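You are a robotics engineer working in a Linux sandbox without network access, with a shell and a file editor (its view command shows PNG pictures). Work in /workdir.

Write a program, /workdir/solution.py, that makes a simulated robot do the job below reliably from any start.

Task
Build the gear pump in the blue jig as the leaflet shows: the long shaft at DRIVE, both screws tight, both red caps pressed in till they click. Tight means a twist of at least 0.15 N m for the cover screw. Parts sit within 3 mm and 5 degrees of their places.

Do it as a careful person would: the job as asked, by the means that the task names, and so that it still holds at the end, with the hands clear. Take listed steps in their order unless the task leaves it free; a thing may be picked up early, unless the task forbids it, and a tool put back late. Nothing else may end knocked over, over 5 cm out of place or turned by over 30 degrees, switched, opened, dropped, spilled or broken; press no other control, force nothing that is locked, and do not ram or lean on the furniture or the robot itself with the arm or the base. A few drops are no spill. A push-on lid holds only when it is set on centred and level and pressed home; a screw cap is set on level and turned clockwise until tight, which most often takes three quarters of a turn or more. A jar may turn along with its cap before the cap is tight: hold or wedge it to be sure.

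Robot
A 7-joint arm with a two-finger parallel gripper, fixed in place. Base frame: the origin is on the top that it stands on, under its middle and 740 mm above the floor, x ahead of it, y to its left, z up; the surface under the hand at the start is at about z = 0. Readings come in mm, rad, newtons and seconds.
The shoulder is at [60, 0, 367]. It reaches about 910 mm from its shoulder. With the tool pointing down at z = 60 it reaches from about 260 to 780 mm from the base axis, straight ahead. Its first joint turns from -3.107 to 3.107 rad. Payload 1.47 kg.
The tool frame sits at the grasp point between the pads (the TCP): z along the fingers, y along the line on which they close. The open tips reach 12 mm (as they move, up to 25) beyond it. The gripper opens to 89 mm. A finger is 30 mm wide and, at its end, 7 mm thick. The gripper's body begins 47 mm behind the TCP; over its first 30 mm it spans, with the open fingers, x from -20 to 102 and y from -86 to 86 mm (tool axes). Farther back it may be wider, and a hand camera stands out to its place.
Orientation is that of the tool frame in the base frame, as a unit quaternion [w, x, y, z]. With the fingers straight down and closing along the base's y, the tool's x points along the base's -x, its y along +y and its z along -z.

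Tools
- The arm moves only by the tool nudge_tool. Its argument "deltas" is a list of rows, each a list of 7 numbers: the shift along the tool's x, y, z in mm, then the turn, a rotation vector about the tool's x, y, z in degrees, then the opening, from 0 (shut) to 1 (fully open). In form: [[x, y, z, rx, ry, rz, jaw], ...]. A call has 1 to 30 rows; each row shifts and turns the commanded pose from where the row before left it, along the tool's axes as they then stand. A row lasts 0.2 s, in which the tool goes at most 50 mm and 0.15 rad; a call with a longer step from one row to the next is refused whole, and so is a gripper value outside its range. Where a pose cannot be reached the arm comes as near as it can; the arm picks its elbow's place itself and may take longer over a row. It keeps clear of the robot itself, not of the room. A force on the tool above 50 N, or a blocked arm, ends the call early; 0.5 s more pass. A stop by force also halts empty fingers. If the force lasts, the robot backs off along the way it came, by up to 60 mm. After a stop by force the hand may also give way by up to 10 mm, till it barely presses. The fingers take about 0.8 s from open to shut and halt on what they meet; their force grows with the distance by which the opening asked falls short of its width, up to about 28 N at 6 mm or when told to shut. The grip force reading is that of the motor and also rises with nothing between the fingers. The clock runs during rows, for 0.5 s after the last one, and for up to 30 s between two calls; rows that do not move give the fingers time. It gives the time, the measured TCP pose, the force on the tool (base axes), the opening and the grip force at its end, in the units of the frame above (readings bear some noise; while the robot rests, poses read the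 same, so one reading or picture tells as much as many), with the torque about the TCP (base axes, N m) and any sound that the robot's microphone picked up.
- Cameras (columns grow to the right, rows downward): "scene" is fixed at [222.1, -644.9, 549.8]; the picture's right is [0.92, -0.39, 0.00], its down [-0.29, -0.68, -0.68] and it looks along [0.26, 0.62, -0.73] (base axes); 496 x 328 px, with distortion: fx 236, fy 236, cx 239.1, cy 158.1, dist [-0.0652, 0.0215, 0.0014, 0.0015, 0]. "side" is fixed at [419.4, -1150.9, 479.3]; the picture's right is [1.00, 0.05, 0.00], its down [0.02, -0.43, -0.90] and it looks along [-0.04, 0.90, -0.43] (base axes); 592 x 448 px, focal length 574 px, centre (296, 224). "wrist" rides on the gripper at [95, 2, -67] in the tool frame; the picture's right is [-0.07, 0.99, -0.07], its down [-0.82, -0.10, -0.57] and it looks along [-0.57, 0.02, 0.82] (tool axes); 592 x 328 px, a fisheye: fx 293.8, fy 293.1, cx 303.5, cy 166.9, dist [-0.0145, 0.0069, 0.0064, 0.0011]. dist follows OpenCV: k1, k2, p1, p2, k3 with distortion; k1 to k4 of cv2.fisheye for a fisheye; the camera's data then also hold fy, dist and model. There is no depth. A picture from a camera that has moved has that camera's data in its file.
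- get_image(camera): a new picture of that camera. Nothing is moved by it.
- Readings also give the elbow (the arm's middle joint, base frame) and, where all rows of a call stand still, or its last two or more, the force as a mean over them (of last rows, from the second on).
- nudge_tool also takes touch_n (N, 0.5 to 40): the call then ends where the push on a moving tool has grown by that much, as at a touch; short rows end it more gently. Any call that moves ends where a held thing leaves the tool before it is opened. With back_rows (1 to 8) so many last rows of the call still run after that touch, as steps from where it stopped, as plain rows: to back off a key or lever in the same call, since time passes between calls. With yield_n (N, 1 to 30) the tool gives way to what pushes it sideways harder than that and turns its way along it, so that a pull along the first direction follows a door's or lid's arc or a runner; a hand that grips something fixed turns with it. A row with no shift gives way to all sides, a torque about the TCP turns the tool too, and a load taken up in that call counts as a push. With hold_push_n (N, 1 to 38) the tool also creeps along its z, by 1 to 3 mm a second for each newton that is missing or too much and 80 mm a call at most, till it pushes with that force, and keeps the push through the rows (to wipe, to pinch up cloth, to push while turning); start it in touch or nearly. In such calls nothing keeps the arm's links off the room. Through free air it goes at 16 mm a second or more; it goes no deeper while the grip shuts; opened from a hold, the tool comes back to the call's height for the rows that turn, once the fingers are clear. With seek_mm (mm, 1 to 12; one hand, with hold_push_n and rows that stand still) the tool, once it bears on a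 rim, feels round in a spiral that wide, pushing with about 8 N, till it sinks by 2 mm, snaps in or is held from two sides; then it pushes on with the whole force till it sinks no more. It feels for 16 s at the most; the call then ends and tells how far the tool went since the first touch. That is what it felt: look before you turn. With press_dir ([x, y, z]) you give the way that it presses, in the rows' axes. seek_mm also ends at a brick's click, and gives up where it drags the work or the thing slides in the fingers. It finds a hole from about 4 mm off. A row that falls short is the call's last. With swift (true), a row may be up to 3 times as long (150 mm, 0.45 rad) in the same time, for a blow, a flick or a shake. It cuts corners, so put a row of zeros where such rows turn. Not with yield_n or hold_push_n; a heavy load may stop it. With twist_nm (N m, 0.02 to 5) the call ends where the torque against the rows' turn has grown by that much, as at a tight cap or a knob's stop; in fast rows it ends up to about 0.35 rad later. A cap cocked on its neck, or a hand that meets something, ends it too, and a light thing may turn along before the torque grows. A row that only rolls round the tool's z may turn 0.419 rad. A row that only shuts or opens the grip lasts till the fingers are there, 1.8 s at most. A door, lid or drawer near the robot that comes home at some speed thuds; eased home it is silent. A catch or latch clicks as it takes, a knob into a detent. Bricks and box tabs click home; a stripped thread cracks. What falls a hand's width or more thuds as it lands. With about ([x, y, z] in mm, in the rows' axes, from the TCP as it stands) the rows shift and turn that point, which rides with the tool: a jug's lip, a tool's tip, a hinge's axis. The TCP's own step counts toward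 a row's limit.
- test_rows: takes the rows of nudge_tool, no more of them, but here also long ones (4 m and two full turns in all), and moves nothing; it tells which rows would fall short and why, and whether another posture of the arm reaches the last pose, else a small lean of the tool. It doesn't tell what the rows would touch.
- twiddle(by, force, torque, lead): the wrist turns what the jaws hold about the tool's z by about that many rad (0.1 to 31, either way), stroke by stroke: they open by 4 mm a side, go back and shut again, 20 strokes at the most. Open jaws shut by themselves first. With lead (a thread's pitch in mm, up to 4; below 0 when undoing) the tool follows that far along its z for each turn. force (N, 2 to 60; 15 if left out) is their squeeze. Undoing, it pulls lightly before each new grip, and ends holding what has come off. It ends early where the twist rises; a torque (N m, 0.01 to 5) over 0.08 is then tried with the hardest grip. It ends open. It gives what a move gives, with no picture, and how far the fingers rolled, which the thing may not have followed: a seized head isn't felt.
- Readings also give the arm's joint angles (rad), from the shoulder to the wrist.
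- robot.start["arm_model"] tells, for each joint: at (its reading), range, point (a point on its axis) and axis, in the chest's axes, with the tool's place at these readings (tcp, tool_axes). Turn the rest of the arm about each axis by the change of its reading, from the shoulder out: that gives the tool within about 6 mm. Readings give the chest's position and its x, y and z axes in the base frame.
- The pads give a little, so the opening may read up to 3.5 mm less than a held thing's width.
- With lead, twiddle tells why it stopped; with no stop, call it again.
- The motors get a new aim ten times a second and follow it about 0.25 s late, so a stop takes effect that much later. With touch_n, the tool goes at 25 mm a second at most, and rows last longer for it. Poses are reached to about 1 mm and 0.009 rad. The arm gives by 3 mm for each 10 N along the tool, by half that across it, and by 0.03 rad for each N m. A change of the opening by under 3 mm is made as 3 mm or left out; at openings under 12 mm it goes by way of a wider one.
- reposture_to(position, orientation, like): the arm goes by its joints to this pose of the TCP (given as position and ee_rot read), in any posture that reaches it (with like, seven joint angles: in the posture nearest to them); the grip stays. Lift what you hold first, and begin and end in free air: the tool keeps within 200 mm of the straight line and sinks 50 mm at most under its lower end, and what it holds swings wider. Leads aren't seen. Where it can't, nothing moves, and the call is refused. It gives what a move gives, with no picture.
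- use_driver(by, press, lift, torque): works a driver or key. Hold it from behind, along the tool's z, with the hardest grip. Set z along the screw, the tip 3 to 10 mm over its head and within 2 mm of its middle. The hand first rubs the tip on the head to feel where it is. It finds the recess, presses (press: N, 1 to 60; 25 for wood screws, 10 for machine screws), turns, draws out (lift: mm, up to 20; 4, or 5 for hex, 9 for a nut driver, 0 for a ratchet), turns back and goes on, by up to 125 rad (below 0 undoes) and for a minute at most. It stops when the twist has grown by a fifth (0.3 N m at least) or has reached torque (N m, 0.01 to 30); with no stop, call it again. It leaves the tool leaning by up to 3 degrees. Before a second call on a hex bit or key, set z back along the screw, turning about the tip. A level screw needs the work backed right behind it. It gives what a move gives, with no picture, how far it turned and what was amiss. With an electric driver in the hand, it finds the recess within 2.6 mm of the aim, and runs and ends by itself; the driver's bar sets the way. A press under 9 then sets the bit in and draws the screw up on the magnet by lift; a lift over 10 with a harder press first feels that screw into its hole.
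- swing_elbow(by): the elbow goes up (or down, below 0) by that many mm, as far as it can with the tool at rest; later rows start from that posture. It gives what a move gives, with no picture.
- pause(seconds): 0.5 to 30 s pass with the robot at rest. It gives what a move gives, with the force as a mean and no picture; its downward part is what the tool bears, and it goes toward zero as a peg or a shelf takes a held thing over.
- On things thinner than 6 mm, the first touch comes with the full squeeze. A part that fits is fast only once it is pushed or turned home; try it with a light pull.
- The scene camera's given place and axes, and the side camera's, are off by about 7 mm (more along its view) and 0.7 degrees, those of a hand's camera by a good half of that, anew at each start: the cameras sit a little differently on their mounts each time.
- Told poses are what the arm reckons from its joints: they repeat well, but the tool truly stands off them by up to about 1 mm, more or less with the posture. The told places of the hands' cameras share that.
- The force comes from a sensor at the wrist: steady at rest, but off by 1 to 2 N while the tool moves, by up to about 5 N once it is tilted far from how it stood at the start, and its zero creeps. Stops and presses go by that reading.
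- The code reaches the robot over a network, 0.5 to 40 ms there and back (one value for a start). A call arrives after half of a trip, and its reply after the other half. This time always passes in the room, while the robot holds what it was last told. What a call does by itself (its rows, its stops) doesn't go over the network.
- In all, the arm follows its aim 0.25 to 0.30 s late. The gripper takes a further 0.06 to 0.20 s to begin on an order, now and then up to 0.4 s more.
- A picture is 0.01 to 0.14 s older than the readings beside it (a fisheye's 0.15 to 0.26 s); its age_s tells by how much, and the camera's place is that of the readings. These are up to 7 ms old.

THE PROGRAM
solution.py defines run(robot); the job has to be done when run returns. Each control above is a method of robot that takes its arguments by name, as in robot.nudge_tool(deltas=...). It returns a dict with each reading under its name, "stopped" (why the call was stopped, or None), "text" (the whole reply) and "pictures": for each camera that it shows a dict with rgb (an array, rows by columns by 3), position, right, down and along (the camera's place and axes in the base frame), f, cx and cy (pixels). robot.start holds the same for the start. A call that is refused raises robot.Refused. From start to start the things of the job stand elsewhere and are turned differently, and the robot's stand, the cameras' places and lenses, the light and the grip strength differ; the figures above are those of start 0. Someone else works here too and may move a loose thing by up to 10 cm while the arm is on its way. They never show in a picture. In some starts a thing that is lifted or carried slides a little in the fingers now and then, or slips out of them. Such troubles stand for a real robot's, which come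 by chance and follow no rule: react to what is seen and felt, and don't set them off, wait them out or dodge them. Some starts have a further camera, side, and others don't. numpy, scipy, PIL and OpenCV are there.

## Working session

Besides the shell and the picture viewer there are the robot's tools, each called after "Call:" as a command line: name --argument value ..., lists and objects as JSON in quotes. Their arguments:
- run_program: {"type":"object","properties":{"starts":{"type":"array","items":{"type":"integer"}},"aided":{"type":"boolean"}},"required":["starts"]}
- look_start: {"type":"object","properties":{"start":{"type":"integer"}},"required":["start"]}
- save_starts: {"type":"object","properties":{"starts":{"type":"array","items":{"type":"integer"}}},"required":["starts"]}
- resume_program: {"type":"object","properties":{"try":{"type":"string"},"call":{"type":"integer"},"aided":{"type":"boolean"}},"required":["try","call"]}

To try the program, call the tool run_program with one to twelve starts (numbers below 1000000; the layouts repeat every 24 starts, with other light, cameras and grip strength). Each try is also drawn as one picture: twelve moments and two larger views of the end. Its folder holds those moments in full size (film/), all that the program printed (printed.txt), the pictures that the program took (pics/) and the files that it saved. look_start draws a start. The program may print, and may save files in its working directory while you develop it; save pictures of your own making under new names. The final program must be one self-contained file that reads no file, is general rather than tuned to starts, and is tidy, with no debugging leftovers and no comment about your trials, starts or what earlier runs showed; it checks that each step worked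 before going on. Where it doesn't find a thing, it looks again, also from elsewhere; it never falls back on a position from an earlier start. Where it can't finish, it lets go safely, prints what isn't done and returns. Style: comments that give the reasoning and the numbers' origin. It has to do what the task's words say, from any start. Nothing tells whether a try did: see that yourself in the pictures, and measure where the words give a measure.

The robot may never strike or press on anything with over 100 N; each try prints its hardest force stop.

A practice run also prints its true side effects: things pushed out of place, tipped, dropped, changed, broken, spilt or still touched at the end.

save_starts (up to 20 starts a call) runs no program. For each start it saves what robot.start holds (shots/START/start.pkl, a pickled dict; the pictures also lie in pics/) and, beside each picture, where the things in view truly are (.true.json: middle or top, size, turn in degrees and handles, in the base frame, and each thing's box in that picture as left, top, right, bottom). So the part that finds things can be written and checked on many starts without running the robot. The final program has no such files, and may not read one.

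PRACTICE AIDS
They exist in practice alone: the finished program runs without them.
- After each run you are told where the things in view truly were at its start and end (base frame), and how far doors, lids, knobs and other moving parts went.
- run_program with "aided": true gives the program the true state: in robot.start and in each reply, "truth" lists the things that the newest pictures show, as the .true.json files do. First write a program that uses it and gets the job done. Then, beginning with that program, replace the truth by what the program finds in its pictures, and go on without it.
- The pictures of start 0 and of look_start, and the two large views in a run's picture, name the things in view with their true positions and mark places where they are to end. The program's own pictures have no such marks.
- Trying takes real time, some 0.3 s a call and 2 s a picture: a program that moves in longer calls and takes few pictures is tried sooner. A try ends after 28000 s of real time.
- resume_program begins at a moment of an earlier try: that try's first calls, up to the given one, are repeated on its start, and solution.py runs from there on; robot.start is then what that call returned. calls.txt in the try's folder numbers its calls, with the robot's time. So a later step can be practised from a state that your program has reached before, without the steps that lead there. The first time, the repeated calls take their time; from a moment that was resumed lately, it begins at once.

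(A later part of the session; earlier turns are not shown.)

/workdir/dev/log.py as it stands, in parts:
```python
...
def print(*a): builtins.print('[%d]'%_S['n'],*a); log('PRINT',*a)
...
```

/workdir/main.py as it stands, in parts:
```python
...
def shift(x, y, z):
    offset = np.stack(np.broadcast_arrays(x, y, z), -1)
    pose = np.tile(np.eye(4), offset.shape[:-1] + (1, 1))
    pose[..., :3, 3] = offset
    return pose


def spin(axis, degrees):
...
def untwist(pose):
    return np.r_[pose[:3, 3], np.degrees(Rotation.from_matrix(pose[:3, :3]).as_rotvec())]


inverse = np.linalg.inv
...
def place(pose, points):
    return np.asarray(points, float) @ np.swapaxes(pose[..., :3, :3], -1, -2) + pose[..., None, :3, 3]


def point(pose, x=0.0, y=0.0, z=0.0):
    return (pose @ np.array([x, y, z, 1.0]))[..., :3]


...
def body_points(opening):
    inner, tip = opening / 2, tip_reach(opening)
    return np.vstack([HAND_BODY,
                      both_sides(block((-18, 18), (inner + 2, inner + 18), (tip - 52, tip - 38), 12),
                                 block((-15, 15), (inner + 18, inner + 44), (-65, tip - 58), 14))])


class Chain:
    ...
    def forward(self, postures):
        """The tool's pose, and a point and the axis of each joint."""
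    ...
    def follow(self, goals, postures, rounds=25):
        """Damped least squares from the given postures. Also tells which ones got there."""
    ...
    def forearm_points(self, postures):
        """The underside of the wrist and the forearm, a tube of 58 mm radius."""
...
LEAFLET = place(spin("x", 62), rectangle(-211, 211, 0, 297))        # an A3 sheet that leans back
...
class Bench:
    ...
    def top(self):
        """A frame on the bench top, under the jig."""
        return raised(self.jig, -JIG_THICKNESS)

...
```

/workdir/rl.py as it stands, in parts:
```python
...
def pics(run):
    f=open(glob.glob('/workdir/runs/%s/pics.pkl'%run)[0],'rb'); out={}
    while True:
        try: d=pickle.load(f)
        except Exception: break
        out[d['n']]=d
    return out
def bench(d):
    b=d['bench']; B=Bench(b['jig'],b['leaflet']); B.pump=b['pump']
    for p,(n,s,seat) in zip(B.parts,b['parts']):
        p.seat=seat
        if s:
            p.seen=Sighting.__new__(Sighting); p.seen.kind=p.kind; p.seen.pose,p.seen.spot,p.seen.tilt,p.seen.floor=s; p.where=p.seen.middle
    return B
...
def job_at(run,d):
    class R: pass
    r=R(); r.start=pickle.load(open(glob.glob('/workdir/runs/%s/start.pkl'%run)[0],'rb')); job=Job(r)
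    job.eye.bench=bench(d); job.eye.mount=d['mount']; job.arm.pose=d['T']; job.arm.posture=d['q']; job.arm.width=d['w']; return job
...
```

```bash
cd /workdir && cat src/10_job.py; cat dev/log.py; cat build.py; cat ed.py
```

```text
# ---------------------------------------------------------------------------------------------
# The job
# ---------------------------------------------------------------------------------------------
# In the pump's frame, which is the end plate's (for the key, in the jig's):
#   seat    where the part's frame ends up      mouth   the height at which its underside can first catch
#   proud   how far above the seat it stands when it has merely dropped in
#   push    the most force while it is held     slack   how far short of its depth it may be let go
#   spot    where the fingertips press it home  tamp    and with what force
Step = namedtuple("Step", "kind seat mouth proud push slack spot tamp")

BODY_STEPS = (
    [Step(END_PLATE, (0, 0, 0), 10, 0, 8, 3, (0, 0, 18), 8)]
    + [Step(BUSH, (x, 0, 4), 18, 0, 14, 2.5, (x, 0, 18), 42) for x in (DRIVE_X, -DRIVE_X)]
    + [Step(DOWEL, (x, y, 4), 18, 0, 20, 9, (x, y, 46), 44) for x, y in Slab.DOWEL_HOLES]
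    + [Step(HOUSING, (0, 0, 18), 46, 0, 12, 3, (0, 19, 36), 12),
       Step(DRIVE_GEAR, (DRIVE_X, 0, 6), 36, 0, 8, 3, (DRIVE_X, 0, 73.6), 10),
       Step(IDLER_GEAR, (-DRIVE_X, 0, 6), 36, 0, 3.5, 3, (-DRIVE_X, 0, 47.6), 10),
       Step(COVER, (0, 0, 36), 73.6, 0, 14, 3, (-DRIVE_X, 0, 36 + BOSS_TOP), 15)])
SCREW_STEPS = [Step(SCREW, (x, y, 12), 52, 5, 3, 8, (x, y, 60), 0) for x, y in Slab.SCREW_HOLES]
# The port on the leaflet's side comes first: the hand has to reach it across the other one.
CAP_STEPS = [Step(CAP, (x, y, 44), 52, 1.3, 4, 1.5, (x, y, 64), 42) for x, y in PORTS[::-1]]
STEPS = BODY_STEPS + SCREW_STEPS + CAP_STEPS
KEY_BACK = Step(KEY, (310, 75, -6), 40, 0, 6, 12, None, 0)


class Job:
    def __init__(self, robot):
        self.arm = Arm(robot)
        self.eye = Eye(self.arm)
        self.hand = Hand(self.arm, self.eye)
        self.placed = {}        # the part that has been put in for a step
        self.clicked = set()
        self.done = set()

    @property
    def bench(self):
        return self.eye.bench

    def persist(self, action, what, attempts=3):
        """Each new attempt comes at the work from another side."""
        for _, self.arm.favour in zip(range(attempts), itertools.cycle((0, 0, 50, -50, 100, -100))):
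            try:
                return action()
            except Setback as trouble:
                print(f"{what}: {trouble}")
        raise CannotFinish(f"{what}: no success in {attempts} attempts")

    def build(self):
        self.persist(self.eye.set_up, "finding the jig and the parts")
        for step in STEPS:
            self.persist(lambda: self.fit(step), step.kind.name, 10)
            if step is SCREW_STEPS[-1]:
                self.persist(self.tighten_screws, "tightening the screws", 14)
                self.persist(self.put_key_back, KEY.name, 6)

    def fit(self, step):
        """Gets a part into that step's seat. Returns how far it stands proud."""
        self.clear_hand()
        for _ in range(6):
            if step in self.placed:
                return self.secure(step)
            self.advance(self.eye.find(step.kind), step)
        raise Setback("it was moved again and again without coming to lie well")

    def advance(self, part, step):
        """One move that brings the part into its seat, or to where it is easier to take."""
        move = self.choose_move(part, step)
        if not move:
            return self.hand.rake(part, *Planner(self.arm, self.bench.room(part)).rake(part.seen))
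        self.hand.take(part, move)
        if not move.step:
            return self.hand.lay_down()
        seat = self.hand.insert()
        if move.step is step and step is not KEY_BACK:
            part.seat, self.placed[step] = seat, part

    def clear_hand(self):
        """After a setback: puts down what is still held, or notes where it was lost."""
        part, move = self.hand.part, self.hand.move
        if part and not len(self.arm.load):
            part.where, self.hand.part = np.r_[self.arm.pose[:2, 3], self.bench.jig[2, 3]], None
        elif part and self.hand.driver:
            self.hand.stow_key()
        elif part:
            goals = self.resting_goals(part.kind, move.pose)
            placing = Planner(self.arm, self.bench.room()).placing(move.grip, move.width, goals)
            if not placing:
                raise Setback("there is nowhere to put the part down")
            self.hand.move = move._replace(goal=placing[0])
            self.hand.lay_down()

    def choose_move(self, part, step):
        """Straight into the pump if any grip allows it; else stood up, or laid where there is more room."""
        kind, pose = part.kind, part.seen.pose
        choices = [self.seat_goals(step)]
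        planner = Planner(self.arm, self.bench.room(part))
        if tilt_of(pose) > 20 and step is CAP_STEPS[0]:
            # Level fingers may not get past the drive shaft. Stood in the other port, the cap can be taken from above.
            choices.append(self.seat_goals(CAP_STEPS[1]))
        if tilt_of(pose) > 20 and kind not in (SCREW, KEY):
            # The squat bush settles onto its end from up to 52 degrees.
            tilts = (15, -15, 32, -32) if kind is BUSH else (0,)
            choices += [self.resting_goals(kind, spin("y", tilt)) for tilt in tilts]
        if tilt_of(pose) > 160:
            choices += [self.resting_goals(kind, spin("y", tilt)) for tilt in (120, -120)]
        choices.append(self.resting_goals(kind, pose))
        return next(filter(None, (planner.move(part.seen, goals) for goals in choices)), None)

    def seat_goals(self, step):
        kind = step.kind
        yaws = np.arange(0, 360, kind.period if isinstance(kind, Slab) or kind is IDLER_GEAR else 10.0)
        if kind is IDLER_GEAR:
            # A tooth of one gear faces a gap of the other, and they turn opposite ways.
            drive = next(part for part in self.bench.parts if part.kind is DRIVE_GEAR)
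            yaws = yaws + Gear.period / 2 - heading_of(drive.seat)
        costs = np.zeros(len(yaws))
        if kind is KEY:
            # Its handle goes back along the holder, as it was.
            costs = np.where(np.abs(wrap(yaws - 90, 180)) < 25, np.abs(wrap(yaws - 90, 180)) / 10, 10)
        poses = self.bench.frame_of(kind) @ raised(shift(*step.seat), step.proud) @ spin("z", yaws)
        # It has to be in far enough to stand by itself.
        short = {BUSH: 8.6, DOWEL: 4, IDLER_GEAR: 3, SCREW: 20, CAP: 2.5, KEY: 10}.get(kind, 0)
        return Goals(poses, costs, short, step)

    def resting_goals(self, kind, pose):
        """Poses at free places on the bench, tilted like this one."""
        room, shoulder = self.bench.room(), self.arm.chain.shoulder
        rest = rigid((0, 0, 0), pose[:3, :3]) @ shift(0, 0, -kind.length / 2)
        rest = raised(rest, -place(rest, kind.skin)[:, 2].min())
        spots = list(Planner(self.arm, room).free_spots(self.bench.top))
        poses = np.concatenate([shift(*spot) @ spin("z", np.arange(0, 360, 15)) @ rest for spot in spots])
        # A lying part is handiest with its top pointing away from the shoulder, the cover turned as in the pump.
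        inward = (poses[:, :2, 2] * unit((shoulder - point(poses))[:, :2])).sum(1)
        askew = np.abs(wrap(heading_of(poses) - heading_of(self.bench.pump))) * (kind is COVER)
        costs = np.repeat(np.arange(len(spots)), 24) / 2 + 2 * inward + np.maximum(0, askew - 90) / 30
        clear = room.headroom(place(poses, kind.skin), 12) > -1
        return Goals(poses[clear], costs[clear], 0.5, None)

    def secure(self, step):
        """Presses the part home and makes sure that it is there. A screw only has to stand in its hole."""
        part = self.placed[step]
        proud = self.tamp(step)
        there = -2.5 < proud < step.mouth - step.seat[2] - 1
        if not self.eye.inspect(part) or not there:
            part.seat, part.where = None, point(self.bench.pump, *step.spot)
            del self.placed[step]
            raise Setback(f"it is not in its seat (felt {proud:+.1f} mm off its height)")
        if proud > 1.8 + step.proud * (step.kind is SCREW):
            raise Setback(f"it stands {proud:.1f} mm proud")
        if step.kind is CAP and step not in self.clicked and proud > 0.5:
            raise Setback("it has not clicked")
        if step.kind is not SCREW:
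            self.done.add(step)
        return proud

    def tamp(self, step):
        """Presses on the part with the shut fingertips. Returns how far it then stands above its seat."""
        arm, bench = self.arm, self.bench
        tool = Planner(arm, bench.room(self.placed[step])).touch(point(bench.pump, *step.spot))
        above = self.hand.hover(tool, 0, 30 if step.kind is SCREW else 20)
        arm.sounds = ""
        touched = arm.feel(raised(tool, -4), step=3)
        lowest = arm.height
        if touched and step.kind is CAP:
            lowest = arm.press(step.tamp, tool[2, 3] - 2, arm.heard_click)
            if arm.heard_click():
                self.clicked.add(step)
        elif touched and step.tamp:
            lowest = arm.press(step.tamp, tool[2, 3] + 0.2)
        arm.move(above)
        return lowest - tool[2, 3]

    def tighten_screws(self):
        steps = [step for step in SCREW_STEPS if step not in self.done]
        heights = [self.fit(step) for step in steps]
        heads = [point(self.bench.pump, *step.spot) + [0, 0, height] for step, height in zip(steps, heights)]
        self.put_key_back()
        key = self.bench.key
        # Along its handle the key keeps the lean that it has in its holder; across, the jaws right it.
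        hole = self.bench.jig @ shift(*KEY_BACK.seat)
        upright = hole @ spin("z", heading_of(inverse(hole) @ key.seen.pose))
        pivot = (KEY_BACK.mouth - KEY_BACK.seat[2]) / 2
        lean = np.degrees((inverse(upright) @ key.seen.pose)[1, 3] / (Key.HANDLE - pivot))
        key.seen.pose = upright @ shift(0, 0, pivot) @ spin("x", -lean) @ shift(0, 0, -pivot)
        move = Planner(self.arm, self.bench.room(key)).move(key.seen, self.seat_goals(KEY_BACK))
        if not move:
            raise Setback("the hand cannot get at the key")
        self.hand.take(key, move._replace(opening=40))
        for step, head in zip(steps, heads):
            self.hand.drive(head)
            self.done.add(step)
        self.hand.stow_key()
        # A screw that binds on its way down would feel tight, too.
        for step in steps:
            if self.tamp(step) > 1.5:
                self.done.remove(step)
                raise Setback("a screw's head is not down on the cover")

    def put_key_back(self):
        """Sees to it that the key stands in its holder."""
        self.clear_hand()
        for _ in range(4):
            key = self.eye.find(KEY)
            if key.seen.floor > -np.inf:
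                return
            self.advance(key, KEY_BACK)
        raise Setback("the key does not go back into its holder")

    def retire(self):
        """Leaves the hand empty, open and well above the bench."""
        try:
            self.persist(self.clear_hand, "putting the part down", 2)
        except CannotFinish:
            self.arm.feel(raised(self.arm.pose, -self.arm.height), step=5)
            self.hand.let_go()
        self.arm.move(raised(self.arm.pose, max(10, 200 - self.arm.height)))
        self.arm.jaws(60)


def run(robot):
    job = Job(robot)
    try:
        job.build()
        print("The pump is built.")
    except CannotFinish as trouble:
        left = [step.kind.name for step in STEPS if step not in job.done]
        print(f"Stopped: {trouble}. Not done: {', '.join(left)}.")
    job.retire()
import pickle, time, sys, traceback, builtins
np.set_printoptions(precision=1, suppress=True, linewidth=200)
_L=open('log.txt','w'); _D=[]; _S=dict(n=0,t=0,job=None,truth=None)
def log(*a): builtins.print('%4d %6.1f'%(_S['n'],_S['t']),*a,file=_L,flush=True)
def print(*a): builtins.print('[%d]'%_S['n'],*a); log('PRINT',*a)
def who():
    f=sys._getframe(2); out=[]
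    while f:
        n=f.f_code.co_name
        if n not in('run','call','<lambda>','persist','build','wrapped','_run','<module>','do','<listcomp>','<genexpr>') and 'solution' in f.f_code.co_filename: out.append(n)
        f=f.f_back
    return '/'.join(out[::-1])
class Spy:
    def __init__(s,r): s.r=r; s.start=r.start; s.Refused=r.Refused
    def __getattr__(s,name):
        def call(**kw):
            _S['n']+=1; w=who()
            if _S['t']>_S.get('cap',2600): raise RuntimeError('time cap')
            try: o=getattr(s.r,name)(**kw)
            except s.r.Refused as e: log('  ',w,name,'REFUSED',str(e)[:150]); raise
            _S['t']=o.get('time') or _S['t']; job=_S['job']; B=job and job.bench
            if name=='get_image':
                P=dict(o['pictures']['wrist']); P['png']=cv2.imencode('.png',P.pop('rgb'))[1]
                pickle.dump(dict(n=_S['n'],tag=w,P=P,T=job.arm.pose,w=job.arm.width,truth=o.get('truth'),mount=job.eye.mount,q=job.arm.posture,
                    bench=B and dict(jig=B.jig,pump=B.pump,leaflet=B.leaflet,parts=[(p.kind.name,p.seen and (p.seen.pose,p.seen.spot,p.seen.tilt,p.seen.floor),p.seat) for p in B.parts]),
                    held=job.hand.part and (job.hand.part.kind.name,tuple(job.hand.move)[:-1]+(job.hand.move.step and (STEPS+[KEY_BACK]).index(job.hand.move.step),))),open('pics.pkl','ab')); log('  ',w,'PIC')
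            else:
                p=np.array(o['position']); p=point(inverse(B.jig),*p) if B else p
                log('  ',w,p,'F',np.array(o['contact_force']),'T %.2f %.2f %.2f w %.1f'%(*o['wrist_torque'],o['width']),o.get('stopped') or '',*[l for l in o['text'].splitlines() if 'heard' in l])
            return o
        return call
def hook(cls,name,fn):
    old=getattr(cls,name)
    def wrapped(self,*a,**k):
        t=time.process_time(); pre=fn(self,*a,**k); next(pre); r=old(self,*a,**k)
        try: pre.send((r,time.process_time()-t))
        except StopIteration: pass
        return r
    setattr(cls,name,wrapped)
def JP(p): return point(inverse(_S['job'].bench.jig),*p)
def h(self,robot): _S['job']=self; self.eye=type('E',(),dict(bench=None)); yield
hook(Job,'__init__',h)
def h(self,views,parts,*a):
    r,t=yield
    log('RECOGNISE %d views %.0fs'%(len(views),t),'; '.join('%s %s'%(p.kind.name,'%s T%.0f ev%.1f'%(JP(p.seen.middle),p.seen.tilt,p.seen.evidence) if p.seen else 'LOST') for p in parts))
hook(Bench,'recognise',h)
def h(self,part,step):
    m,t=yield
    if not m: log('MOVE none %.0fs'%t); return
    a,b=m.pose@m.grip,m.goal@m.grip; jy=heading_of(self.bench.jig)
    log('MOVE %s %.0fs seat=%s pick h%.0f l%.0f place h%.0f l%.0f w%.1f open%.1f short%.1f'%(part.kind.name,t,m.step and m.step.seat,wrap(heading_of(a)-jy),lean_of(a),wrap(heading_of(b)-jy),lean_of(b),m.width,m.opening,m.short),'top in tool',point(inverse(m.grip),z=part.kind.length),JP(point(m.goal)))
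hook(Job,'choose_move',h)
def h(self,view):
    g=self.move.grip; yield; n=self.move.grip; k=self.part.kind
    log('GRIP',k.name,'tip moved',point(inverse(n))-point(inverse(g)),'rot',untwist(inverse(n)@g)[3:],'q %.2f'%rate([view.tinted(k.material)],InHand(k,self.arm.pose,n,10),self.arm.pose@inverse(n))[0])
hook(Hand,'check_grip',h)
def h(self,views):
    sl=self.top_slab(); s=Sighting(views,sl.kind,self.pump@sl.seat,reaches=(6,3,1.5)); r,t=yield
    log('PUMP',r,untwist(inverse(self.jig)@s.fitted@inverse(sl.seat))[[0,1,2,5]],'slid',untwist(inverse(self.jig)@s.pose@inverse(sl.seat))[:2],'q %.2f'%s.quality)
hook(Bench,'find_pump',h)
def h(self,step): r,t=yield; log('TAMP',step.kind.name,'%.1f'%r)
hook(Job,'tamp',h)
def h(self,goal,depth,step): n=_S['n']; yield; log('LOWERED',step.kind.name,'calls',_S['n']-n,'off',untwist(inverse(goal@self.move.grip)@self.arm.pose))
hook(Hand,'lower',h)
def h(self,angle,**k): r,t=yield; log('TURN',angle,'yaw %.0f depth %.1f twist %.2f'%(self.yaw-self.first,self.depth,self.twist),'F',self.arm.force,'tip',(self.tip+self.guess)[:2],'head',JP(self.mouth),r[:30])
hook(Driver,'turn',h)
def h(self): yield; log('FELT',self.tip)
hook(Driver,'feel_tip',h)
def h(self,d): yield; log('STOWED depth %.1f'%self.depth,self.arm.force)
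hook(Driver,'stow',h)
_run=run
def run(robot):
    pickle.dump({k:v for k,v in robot.start.items()},open('start.pkl','wb'))
    try: _run(Spy(robot))
    except Exception: print(''.join(l for l in traceback.format_exc().splitlines(True) if '^^' not in l and '~~' not in l)[-700:])
import glob,sys
src=''.join(open(f).read() for f in sorted(glob.glob('/workdir/src/[0-9]*.py'))).rstrip()+'\n'
open('/workdir/main.py','w').write(src)
if len(sys.argv)>1:
    open('/workdir/solution.py','w').write(src+(''.join('\n\n'+open(f).read() for f in sys.argv[1:] if f!='final')))
import glob
def sub(p,a,b,end=None):
    p=glob.glob('/workdir/src/%02d*'%p)[0] if isinstance(p,int) else p
    s=open(p).read(); assert s.count(a)==1,(p,a,s.count(a))
    if end: i=s.index(a); j=s.index(end,i+len(a)) if end!='EOF' else len(s); s=s[:i]+b+s[j:]
    else: s=s.replace(a,b)
    open(p,'w').write(s)
```

```bash
cd /workdir && cat rl.py t19.py t31.py t30.py; cat ev lg par; ls runs | tail -22
```

```text
from ds import *
import sys,time
KINDS={k.name:k for k in NAMES.values()}
def pics(run):
    f=open(glob.glob('/workdir/runs/%s/pics.pkl'%run)[0],'rb'); out={}
    while True:
        try: d=pickle.load(f)
        except Exception: break
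        out[d['n']]=d
    return out
def bench(d):
    b=d['bench']; B=Bench(b['jig'],b['leaflet']); B.pump=b['pump']
    for p,(n,s,seat) in zip(B.parts,b['parts']):
        p.seat=seat
        if s:
            p.seen=Sighting.__new__(Sighting); p.seen.kind=p.kind; p.seen.pose,p.seen.spot,p.seen.tilt,p.seen.floor=s; p.where=p.seen.middle
    return B
def view(d,B=None):
    P=dict(d['P'],rgb=cv2.imdecode(d['P']['png'],1)); v=View(P,d['mount'],(d['T'],d['w']))
    return (B or bench(d)).prepare(v) if d['bench'] else v
def job_at(run,d):
    class R: pass
    r=R(); r.start=pickle.load(open(glob.glob('/workdir/runs/%s/start.pkl'%run)[0],'rb')); job=Job(r)
    job.eye.bench=bench(d); job.eye.mount=d['mount']; job.arm.pose=d['T']; job.arm.posture=d['q']; job.arm.width=d['w']; return job
def overlay(d,k=1):
    v=view(d); im=cv2.resize(gam(v.picture['rgb']),None,fx=k,fy=k,interpolation=cv2.INTER_CUBIC)
    if d['bench']:
        B=bench(d); L=[(p.kind,p.seen.pose if p.seen else B.pump@p.seat) for p in B.parts if p.seen or (p.seat is not None and (p is B.top_slab() or p.seat[2,3]+p.kind.length>=B.top_slab().seat[2,3]+17))]
        if d['held']: L.append((KINDS[d['held'][0]],d['T']@inverse(d['held'][1][1])))
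        for kind,pose in L:
            e=kind.edges(point(inverse(pose),*v.eye)); px=v.project(place(pose,e[:,:3]))
            for p,s in zip((px+.5)*k-.5,v.shows(px)): cv2.circle(im,tuple(np.round(p*16).astype(int).tolist()),7,(0,255,255) if s else (255,0,255),-1,cv2.LINE_AA,4)
    cv2.putText(im,str(d['n']),(2,14),0,.5,(255,255,0),1); return im
if __name__=='__main__':
    D=pics(sys.argv[1]); ns=[int(n) for n in sys.argv[2:]]
    sheet([overlay(D[n],2 if len(ns)==1 else 1) for n in ns],min(2,len(ns)))
"""planner test on benches made from the truth; args: start[:seed]"""
from rl import *
import json,os
def truth(s):
    out={}
    for f in glob.glob('/workdir/shots/%d/pics/*.true.json'%s):
        d=json.load(open(f))
        for t in (d if isinstance(d,list) else d['things']): out[t['name'],tuple(t['centre'])]=t
    return list(out.values())
def put(p,spot,tilt,floor=-np.inf):
    s=p.seen=Sighting.__new__(Sighting); s.kind=p.kind; s.spot=spot; s.tilt=tilt; s.floor=floor; s.pose=spot@p.kind.resting(tilt); p.where=s.middle
def mk(s,seed=0):
    class R: pass
    r=R(); r.start=pickle.load(open('/workdir/shots/%d/start.pkl'%s,'rb')); job=Job(r); T=truth(s); rng=np.random.default_rng(seed*100+s)
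    ds=[t for t in T if t['name']=='pump dowel' and t['tilt']<5]; yaw=ds[0]['yaw']; ds.sort(key=lambda t:np.dot(t['centre'],point(spin('z',yaw),1)))
    jig=shift(*ds[0]['centre'])@spin('z',yaw)@shift(-159,20,-15); top=raised(jig,-10)
    L=[t for t in T if t['name']=='leaflet']; L=shift(*L[0]['centre'][:2],top[2,3])@spin('z',L[0]['yaw'])@shift(0,-94.5,0) if L else top@shift(60,215,0)
    B=job.eye.bench=Bench(jig,L); put(B.key,jig@shift(310,75,-6)@spin('z',90),0,jig[2,3]+40)
    for t in T:
        K=NAMES.get(t['name']); p=next((p for p in B.parts if p.kind is K and not p.seen),None)
        if not p: continue
        c=np.array(t['centre']); tilt=min(K.rests,key=lambda x:min(abs(x-t['tilt']),abs(180-x-t['tilt']) if K.reversible else 999))
        h=[h for h in B.holes(K) if np.linalg.norm((point(h[0])-c)[:2])<4]
        if h and tilt==0 or h and K is SCREW: put(p,h[0][0],0,h[0][1]); continue
        off={SCREW:107*rng.choice([-1,1]),CAP:180}.get(K,90*rng.choice([-1,1])) if tilt%180 else 0
        put(p,shift(*c[:2],top[2,3])@spin('z',t['yaw']+off),tilt)
    for p in B.parts[:-1]:
        if p.seen and p.seen.floor>-np.inf: continue
        base=p.seen.spot if p.seen else top@shift(150,-60,0); tilt=p.seen.tilt if p.seen else p.kind.rests[-1]
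        if seed and len(p.kind.rests)>1 and rng.random()<.4 and p.kind is not BUSH: tilt=rng.choice(p.kind.rests)
        room=B.room(p); old=p.seen
        for k in range(300):
            a=(40 if seed or not old else k/5); put(p,shift(*rng.uniform(-a,a,2),0)@base@spin('z',rng.uniform(-1,1)*(180 if seed else k*2)),tilt)
            pts=place(p.seen.pose,np.vstack([p.kind.skin,(p.kind.skin+p.kind.skin[::-1])/2])); pts[:,2]=top[2,3]+1
            if room.headroom(pts,4 if seed else 0)>0 and np.linalg.norm((p.where-job.arm.chain.shoulder)[:2])<825: break
        else: p.seen=old
    return job,B
def from_run(run):
    D=pics(run); d=next(d for d in D.values() if 'find/' in d['tag']); job=job_at(run,d); return job,job.bench
def trip(job,room,tool,w,least):
    arm=job.arm; goal=raised(tool,max(least,12-arm.headroom(room,tool,w))); q=arm.posture_for(room,goal)
    if q is None: raise NoWay('hover unreachable')
    job.last=(room,goal,q,w); arm.route(room,goal,q,w); arm.pose,arm.posture=goal,q
def test(arg,verbose):
    job,B=from_run(arg) if '_' in arg else mk(*map(int,arg.split(':'))); jy=heading_of(B.jig); out=[]; t0=time.time(); JP=lambda p:point(inverse(B.jig),*p)[:2].round().astype(int)
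    for step in STEPS:
        ps=[p for p in B.parts if p.kind is step.kind and p.seen]
        if not ps: out.append(step.kind.name+' lost'); continue
        seq=''; first=None
        for k in range(7):
            part=min(ps,key=lambda p:p.seen.tilt>20); K=part.kind; T=tilt_of(part.seen.pose); room=B.room(part); first=first or '%s T%.0f%s a%.0f'%(K.name,T,JP(part.seen.middle),wrap(bearing(part.seen.pose[:3,2])-jy))
            try:
                m=job.choose_move(part,step)
                if not m:
                    a,b=Planner(job.arm,room).rake(part.seen); seq+='R'
                    rod=place(part.seen.pose,[[0,0,5],[0,0,K.length-5]] if not isinstance(K,Slab) else [[-19,0,0],[19,0,0]])*[1,1,0]; c=[15*np.sign(lean_of(a)),0,tip_reach(0)]
                    new=shoved(rod,np.linspace(point(a,*c),point(b,*c),30)[None]*[1,1,0],(27 if isinstance(K,Slab) else K.sections[:,2].mean())+7)[0,-1]
                    if verbose: print('   RAKE',K.name,'h%.0f l%.0f'%(wrap(heading_of(a)-jy),lean_of(a)),*place(inverse(B.jig),[point(a,*c),point(b,*c),*rod,*new])[:,:2].round())
                    M=shift(*new[0])@spin('z',bearing(new[1]-new[0])-bearing(rod[1]-rod[0]))@shift(*-rod[0]); put(part,M@part.seen.spot,part.seen.tilt); continue
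                a,b=m.pose@m.grip,m.goal@m.grip
                if verbose: print('   %s T%.0f seat=%s pick h%.0f l%.0f r%.2f place h%.0f l%.0f w%.0f open%.0f short%.0f'%(K.name,T,m.step and m.step.seat[:2],wrap(heading_of(a)-jy),lean_of(a),a[2,1],wrap(heading_of(b)-jy),lean_of(b),m.width,m.opening,m.short),JP(point(m.goal)) if not m.step else '')
                job.arm.load=np.zeros((0,3)); wo=job.hand.way_out(np.vstack([place(a,finger_points(m.opening)),place(m.pose,K.skin)])); trip(job,B.room(),wo@a,m.opening,25)
                job.arm.load=place(inverse(m.grip),K.skin); trip(job,room,b,m.width,m.step.mouth-m.step.seat[2]+10 if m.step else 15)
            except Setback as e:
                seq+='!!'+str(e)[:22]
                if verbose==2: return job,part,step
                break
            seq+='S' if m.step is step else 'P' if m.step else 'U' if tilt_of(m.goal)<40<T else 'L'
            if m.step is step: break
            tg=tilt_of(m.goal); mid=point(m.goal,z=K.length/2)
            if m.step: put(part,m.goal,0,m.goal[2,3]+7)
            elif tg<40: put(part,shift(*mid[:2],B.top[2,3])@spin('z',heading_of(m.goal)),0)
            else: put(part,shift(*mid[:2],B.top[2,3])@spin('z',bearing(m.goal[:3,2])),min(K.rests,key=lambda x:abs(x-tg)+99*(x==115)) if not(K.reversible and tg>100) else tg)
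        else: seq+='!!loop'
        if len(seq)>2: out.append(first+' '+seq)
        part.seen=None; part.seat=shift(*step.seat)@spin('z',np.random.uniform(0,36)*(K is DRIVE_GEAR))
        if step is SCREW_STEPS[-1]:
            P=Planner(job.arm,B.room(B.key)); m=P.move(B.key.seen,job.seat_goals(KEY_BACK))
            if not m: out.append('!!key'); continue
            st=[P.stroke(point(B.pump,*s.spot),m.grip,18)[1] for s in SCREW_STEPS]
            if min(st)<240: out.append('strokes %s'%st)
    print(arg,'%.0fs'%(time.time()-t0),'; '.join(out),flush=True)
if __name__=='__main__':
    for a in sys.argv[1:]:
        try: test(a,len(sys.argv)==2)
        except Exception as e:
            import traceback; print(a,traceback.format_exc()[-400:])
"""check_grip against the truth"""
from rl import *
np.set_printoptions(precision=1, suppress=True, linewidth=200)
tot=0
for run in sys.argv[1:]:
  for f in sorted(glob.glob('runs/'+run)):
    r=f[5:]; D=pics(r)
    for n,d in D.items():
        if not d['held'] or not d['truth']: continue
        K=KINDS[d['held'][0]]; m=Move(*d['held'][1]); pose=d['T']@inverse(m.grip); mid=point(pose,z=K.length/2)
        ts=[t for t in d['truth'] if NAMES.get(t['name']) is K and np.linalg.norm(np.array(t['centre'])-mid)<25]
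        if not ts: continue
        t=ts[0]; tot+=1; H=spin('z',heading_of(d['T']))[:3,:3]; e=(np.array(t['centre'])-mid)@H
        job=job_at(r,d); job.hand.part=Part(K); job.hand.move=m; job.hand.check_grip(view(d)); p2=d['T']@inverse(job.hand.move.grip); c=(point(p2,z=K.length/2)-mid)@H
        tt=min(abs(t['tilt']-tilt_of(pose)),abs(180-t['tilt']-tilt_of(pose)))
        if np.abs(e).max()>1.9 or np.abs(c).max()>.05 or tt>2.5: print(r[1:].replace('start',''),n,K.name,d['tag'].split('/')[-2][:3],'l%.0f'%lean_of(d['T']),'true',e,'tilt %.0f'%tt,'| fit',c,'%.0f'%untwist(inverse(job.hand.move.grip)@m.grip)[4])
print(tot)
from rl import *
import re
np.set_printoptions(precision=1, suppress=True, linewidth=200)
for f in sorted(glob.glob('runs/03[0-9]*/log.txt')):
    L=open(f).read().splitlines(); run=f.split('/')[1]; D=None; c=0
    for i,l in enumerate(L):
        if 'fingers met' in l:
            c+=1
            if c>3: continue
            D=D or pics(run); n=int(l.split()[0]); d=D[max(k for k in D if k<n)]; B=bench(d)
            p=np.array(re.search(r'\[(.*?)\]',L[i-1])[1].split(),float); T=inverse(B.jig)@d['T']; T[:3,3]=p
            print(run,n,d['tag'].split('/')[-2],p,'h%.0f l%.0f w%.0f'%(heading_of(T),lean_of(T),d['w']))
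            for R in RACKS+[KEY_HOLDER]:
                q=place(inverse(T),sides(R,0,1)[:,:3]); q=q[(np.abs(q[:,0])<17)]
                if len(q):
                    k=np.abs(q[:,1]).argmin()
                    if abs(q[k,1])<45: print('    rack',R[0],'nearest x %.1f out %.1f up %.1f'%(q[k,0],abs(q[k,1])-d['w']/2,tip_reach(d['w'])-q[k,2]))
#!/bin/bash
# events of a run: ev RUN [from to]
awk -v a=${2:-0} -v b=${3:-99999} '$1>=a&&$1<=b&&$3~/^[A-Z]/' runs/$1/log.txt | sed -E 's/  +/ /g; s/\[ /[/g; s/ \]/]/g; s/ top in tool//' | cut -c1-${W:-150}
#!/bin/bash
awk -v a=$2 -v b=$3 '$1>=a&&$1<=b' runs/$1/log.txt | grep -v "picture \[" | sed -E 's/  +/ /g; s/\[ /[/g; s/ \]/]/g; s/\/move//; s/\/visit//;s/insert\/lower/L/' | cut -c1-${W:-150}
#!/bin/bash
# par script args... : splits the args over two processes
s=$1; shift; a=(); b=(); i=0
for x in "$@"; do if (( i++ % 2 )); then b+=($x); else a+=($x); fi; done
export OMP_NUM_THREADS=1 OPENBLAS_NUM_THREADS=1
python3 $s "${a[@]}" > v/o1.txt 2>&1 & python3 $s "${b[@]}" > v/o2.txt 2>&1; wait; cat v/o1.txt v/o2.txt
032_start30
032_start31
032_start32
032_start34
032_start35
032_start36
033_start24
034_start24
035_start24
036_start28
037_start31
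038_start36
039_start14
039_start15
039_start17
039_start19
039_start20
039_start22
039_start23
039_start25
039_start32
039_start45
```

```bash
cd /workdir && diff -rq src v/src_bak4; python3 t30.py 2>&1 | tail -30
```

```text
030_start7 406 check_still_there [ 283.9 -211.    19.3] h-203 l-28 w52
032_start25 570 check_still_there [280.2 -72.5  37.4] h46 l13 w20
    rack [130. -35.  12.] nearest x -16.5 out 20.4 up -4.9
039_start23 957 check_still_there [247.6  48.2  59.2] h-211 l-62 w21
    rack [130. -35.  12.] nearest x 0.1 out -2.9 up -75.9
    rack [282.  55.  40.] nearest x -4.5 out 13.8 up -7.1
039_start23 1028 check_still_there [248.1  48.9  45.9] h-211 l-62 w21
    rack [130. -35.  12.] nearest x 11.6 out -0.9 up -69.5
    rack [282.  55.  40.] nearest x 7.0 out 12.6 up -1.1
039_start25 1109 check_still_there [127.1  35.5  22.7] h-22 l-1 w21
    rack [125.  56.   6.] nearest x 8.8 out 8.0 up 8.2
039_start25 1123 check_still_there [126.6  34.9  23. ] h-22 l-1 w21
    rack [125.  56.   6.] nearest x 8.5 out 8.7 up 7.8
039_start25 1139 check_still_there [129.2  34.8  23.2] h-22 l-1 w20
    rack [130. -35.  12.] nearest x -17.0 out 26.3 up 14.2
    rack [125.  56.   6.] nearest x 10.9 out 8.4 up 7.6
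```

```bash
cd /workdir && cat > t32.py <<'E'
"""leaflet estimate against the truth"""
from rl import *
np.set_printoptions(precision=1, suppress=True, linewidth=200)
for f in sorted(glob.glob('runs/'+sys.argv[1])):
    r=f[5:]; D=pics(r); last=None
    for n,d in D.items():
        if not d['bench'] or not d['truth'] or 'find/' not in d['tag']: continue
        L=[t for t in d['truth'] if t['name']=='leaflet']
        if not L: continue
        t=L[0]; B=bench(d); T=shift(*t['centre'][:2],B.top[2,3])@spin('z',t['yaw'])@shift(0,-94.5,0)
        e=untwist(inverse(B.leaflet)@T)[[0,1,5]]
        if last is None or np.abs(e-last).max()>1: print(r,n,'true in est',e,'size',t.get('size'),'cz %.0f'%(t['centre'][2]-B.top[2,3]),'J',untwist(inverse(B.jig)@T)[[0,1,5]])
        last=e
E
python3 t32.py '039*'
```

```text
039_start14 72 true in est [-0.5 -1.1  0.2] size [420.0, 193.0, 265.0] cz 132 J [ 38.7 213.7  17.2]
039_start15 84 true in est [-2.8  0.1 -0.3] size [420.0, 193.0, 265.0] cz 132 J [  4.4 236.1 -12.8]
039_start17 74 true in est [-0.6  1.   0.5] size [420.0, 193.0, 265.0] cz 133 J [-84.5 222.4  -3. ]
039_start19 85 true in est [ 1.1 -0.1 -0.4] size [420.0, 193.0, 265.0] cz 132 J [-42.9 198.4   1.1]
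039_start20 82 true in est [-0.6  0.8  0.3] size [420.0, 193.0, 265.0] cz 132 J [  9.2 228.6  -8.2]
039_start22 85 true in est [ 0.2 -1.5  0.2] size [420.0, 193.0, 265.0] cz 133 J [ 34.3 221.7  -6.3]
039_start23 86 true in est [-1.7 -1.4 -0.3] size [420.0, 193.0, 265.0] cz 132 J [-15.9 197.2  -6.3]
039_start23 962 true in est [-0.5  5.6  0.7] size [420.0, 193.0, 265.0] cz 132 J [-14.  204.1  -5.3]
039_start23 1033 true in est [ 0.5 12.8  0.7] size [420.0, 193.0, 265.0] cz 132 J [-12.3 211.1  -5.3]
039_start25 87 true in est [-1.6  1.   0.7] size [420.0, 193.0, 265.0] cz 133 J [118.2 193.9   3.2]
039_start32 89 true in est [0.1 0.6 0.3] size [420.0, 193.0, 265.0] cz 133 J [ 53.5 213.7 -17.7]
039_start45 79 true in est [-1.8 -0.5 -0.5] size [420.0, 193.0, 265.0] cz 132 J [ 13.8 240.9  10. ]
```

```bash
cd /workdir && ./lg 039_start23 950 962; ./lg 039_start23 1022 1032; cat > t33.py <<'E'
from rl import *
np.set_printoptions(precision=1, suppress=True, linewidth=200)
run='039_start23'; D=pics(run); d=D[max(k for k in D if k<957)]; job=job_at(run,d); B=job.bench
T=inverse(B.jig)@d['T']; print('hover J',point(T)); T[:3,3]=[247.6,48.2,59.2]; T=B.jig@T
q,_=job.arm.chain.follow(T,d['q']); print('q',q, d['q'])
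P=job.arm.chain.forward(q)[1][0]
Lf=B.leaflet@spin('x',62)
print('joints in leaflet plane frame',place(inverse(Lf),P))
for name,pts in (('body',place(T,body_points(21))),('forearm',job.arm.chain.forearm_points(q)[0])):
    l=place(inverse(Lf),pts); ok=(np.abs(l[:,0])<230)&(l[:,1]<310)
    if ok.any():
        k=np.flatnonzero(ok)[l[ok,2].argmin()]; print(name,'nearest',l[k],'tool',place(inverse(T),pts)[k])
print('leaflet corners in tool',place(inverse(T)@B.leaflet,LEAFLET))
E
python3 t33.py
```

```text
 950 1412.1 fit/advance/take/hover/travel/glide [179.2 154.3 238.1] F [-0.1 -0.3 1.2] T 0.14 0.02 0.02 w 0.0 
 951 1415.7 fit/advance/take/hover/travel/cross [247.8 47.6 237.9] F [-0.7 -0.9 1.9] T 0.36 0.02 0.13 w 0.0 
 952 1417.1 fit/advance/take/hover/travel [247.9 48.7 147.6] F [-0.7 -0.9 2.3] T 0.39 0.04 0.13 w 20.7 
 953 1418.1 fit/advance/take/settle [248.5 47.3 147.7] F [-0.8 -1. 2.3] T 0.39 0.02 0.15 w 20.7 
 954 1419.0 fit/advance/take/settle [247.5 47.9 148.8] F [-0.4 -1.2 2.4] T 0.42 0.04 0.10 w 20.7 
 956 1419.8 fit/advance/take/check_still_there/picture PIC
 957 1424.4 fit/advance/take/feel [247.6 48.2 59.2] F [-0.7 -0.9 2.7] T 0.44 0.04 0.13 w 20.7 stopped in row 20: the arm was blocked (hand on somethin
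 957 1424.4 PRINT cap: the fingers met something on their way down
 958 1426.0 fit/find/close_views/travel/glide [247.7 47.7 148.6] F [-0.7 -1. 2.4] T 0.40 0.03 0.13 w 20.7 
 959 1428.7 fit/find/close_views/travel/cross [43.7 78.2 90.] F [0.2 0.5 0.7] T -0.05 0.07 -0.05 w 20.7 
 960 1429.7 fit/find/close_views/travel [43.8 78.3 89.9] F [0.2 0.6 1.1] T -0.03 0.08 -0.05 w 0.0 
 962 1430.5 fit/find/close_views/picture PIC
1022 1504.5 fit/find/search_near/sweep/picture PIC
1022 1504.5 RECOGNISE 6 views 2s hex key [309.3 75.3 52.] T0 ev8.1
1022 1504.5 MOVE cap 1s seat=None pick h149 l-62 place h163 l28 w16.0 open21.0 short-0.0 top in tool [-12.8 0. 19.7] [-0. -130. -10.]
1023 1508.7 fit/advance/take/hover/travel/glide [179.4 154. 237.7] F [-0.1 -0.3 1.2] T 0.15 0.01 0.02 w 0.0 
1024 1512.7 fit/advance/take/hover/travel/cross [248. 48.2 237.7] F [-0.5 -1.1 2.3] T 0.39 0.02 0.12 w 0.0 
1025 1514.0 fit/advance/take/hover/travel [248.1 47.9 148.6] F [-1. -1.2 2.8] T 0.46 0.02 0.18 w 20.7 
1027 1514.8 fit/advance/take/check_still_there/picture PIC
1028 1519.8 fit/advance/take/feel [248.1 48.9 45.9] F [-0.6 -0.9 2.2] T 0.38 0.02 0.13 w 20.7 stopped in row 22: the arm was blocked; the commanded po
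1028 1519.8 PRINT cap: the fingers met something on their way down
1029 1521.5 fit/find/close_views/travel/glide [247.6 48.6 150.1] F [-1.1 -1.1 2.2] T 0.39 -0.01 0.19 w 20.7 
1030 1524.4 fit/find/close_views/travel/cross [214.9 26.2 149.3] F [0.3 -0.2 1.] T 0.10 0.08 -0.01 w 20.7 
1031 1525.5 fit/find/close_views/travel [214.4 26.3 89.8] F [0.2 0. 1.1] T 0.07 0.06 -0.01 w 0.0 
hover J [247.6  48.  148.8]
q [[-0.3  1.3 -0.   1.5  1.3 -0.9 -0.4]] [-0.3  1.  -0.   1.6  1.3 -0.9 -0.6]
joints in leaflet plane frame [[-361.9  211.8  394.4]
 [-361.9  211.8  394.4]
 [-124.7  358.1  303.8]
 [-111.3  317.5  273.2]
 [  64.5  117.1   44.8]
 [  64.5  117.1   44.8]
 [ 156.8   92.9  122.7]]
body nearest [163.2  89.2  59.2] tool [ -37.  -52. -150.]
forearm nearest [ 60.9 134.9 -10.2] tool [ -89.9  -82.6 -266.8]
leaflet corners in tool [[-292.7   98.8 -401.7]
 [-112.7  -82.7  -66. ]
 [  91.5 -206.6 -242.4]
 [ -88.5  -25.1 -578.2]]
```

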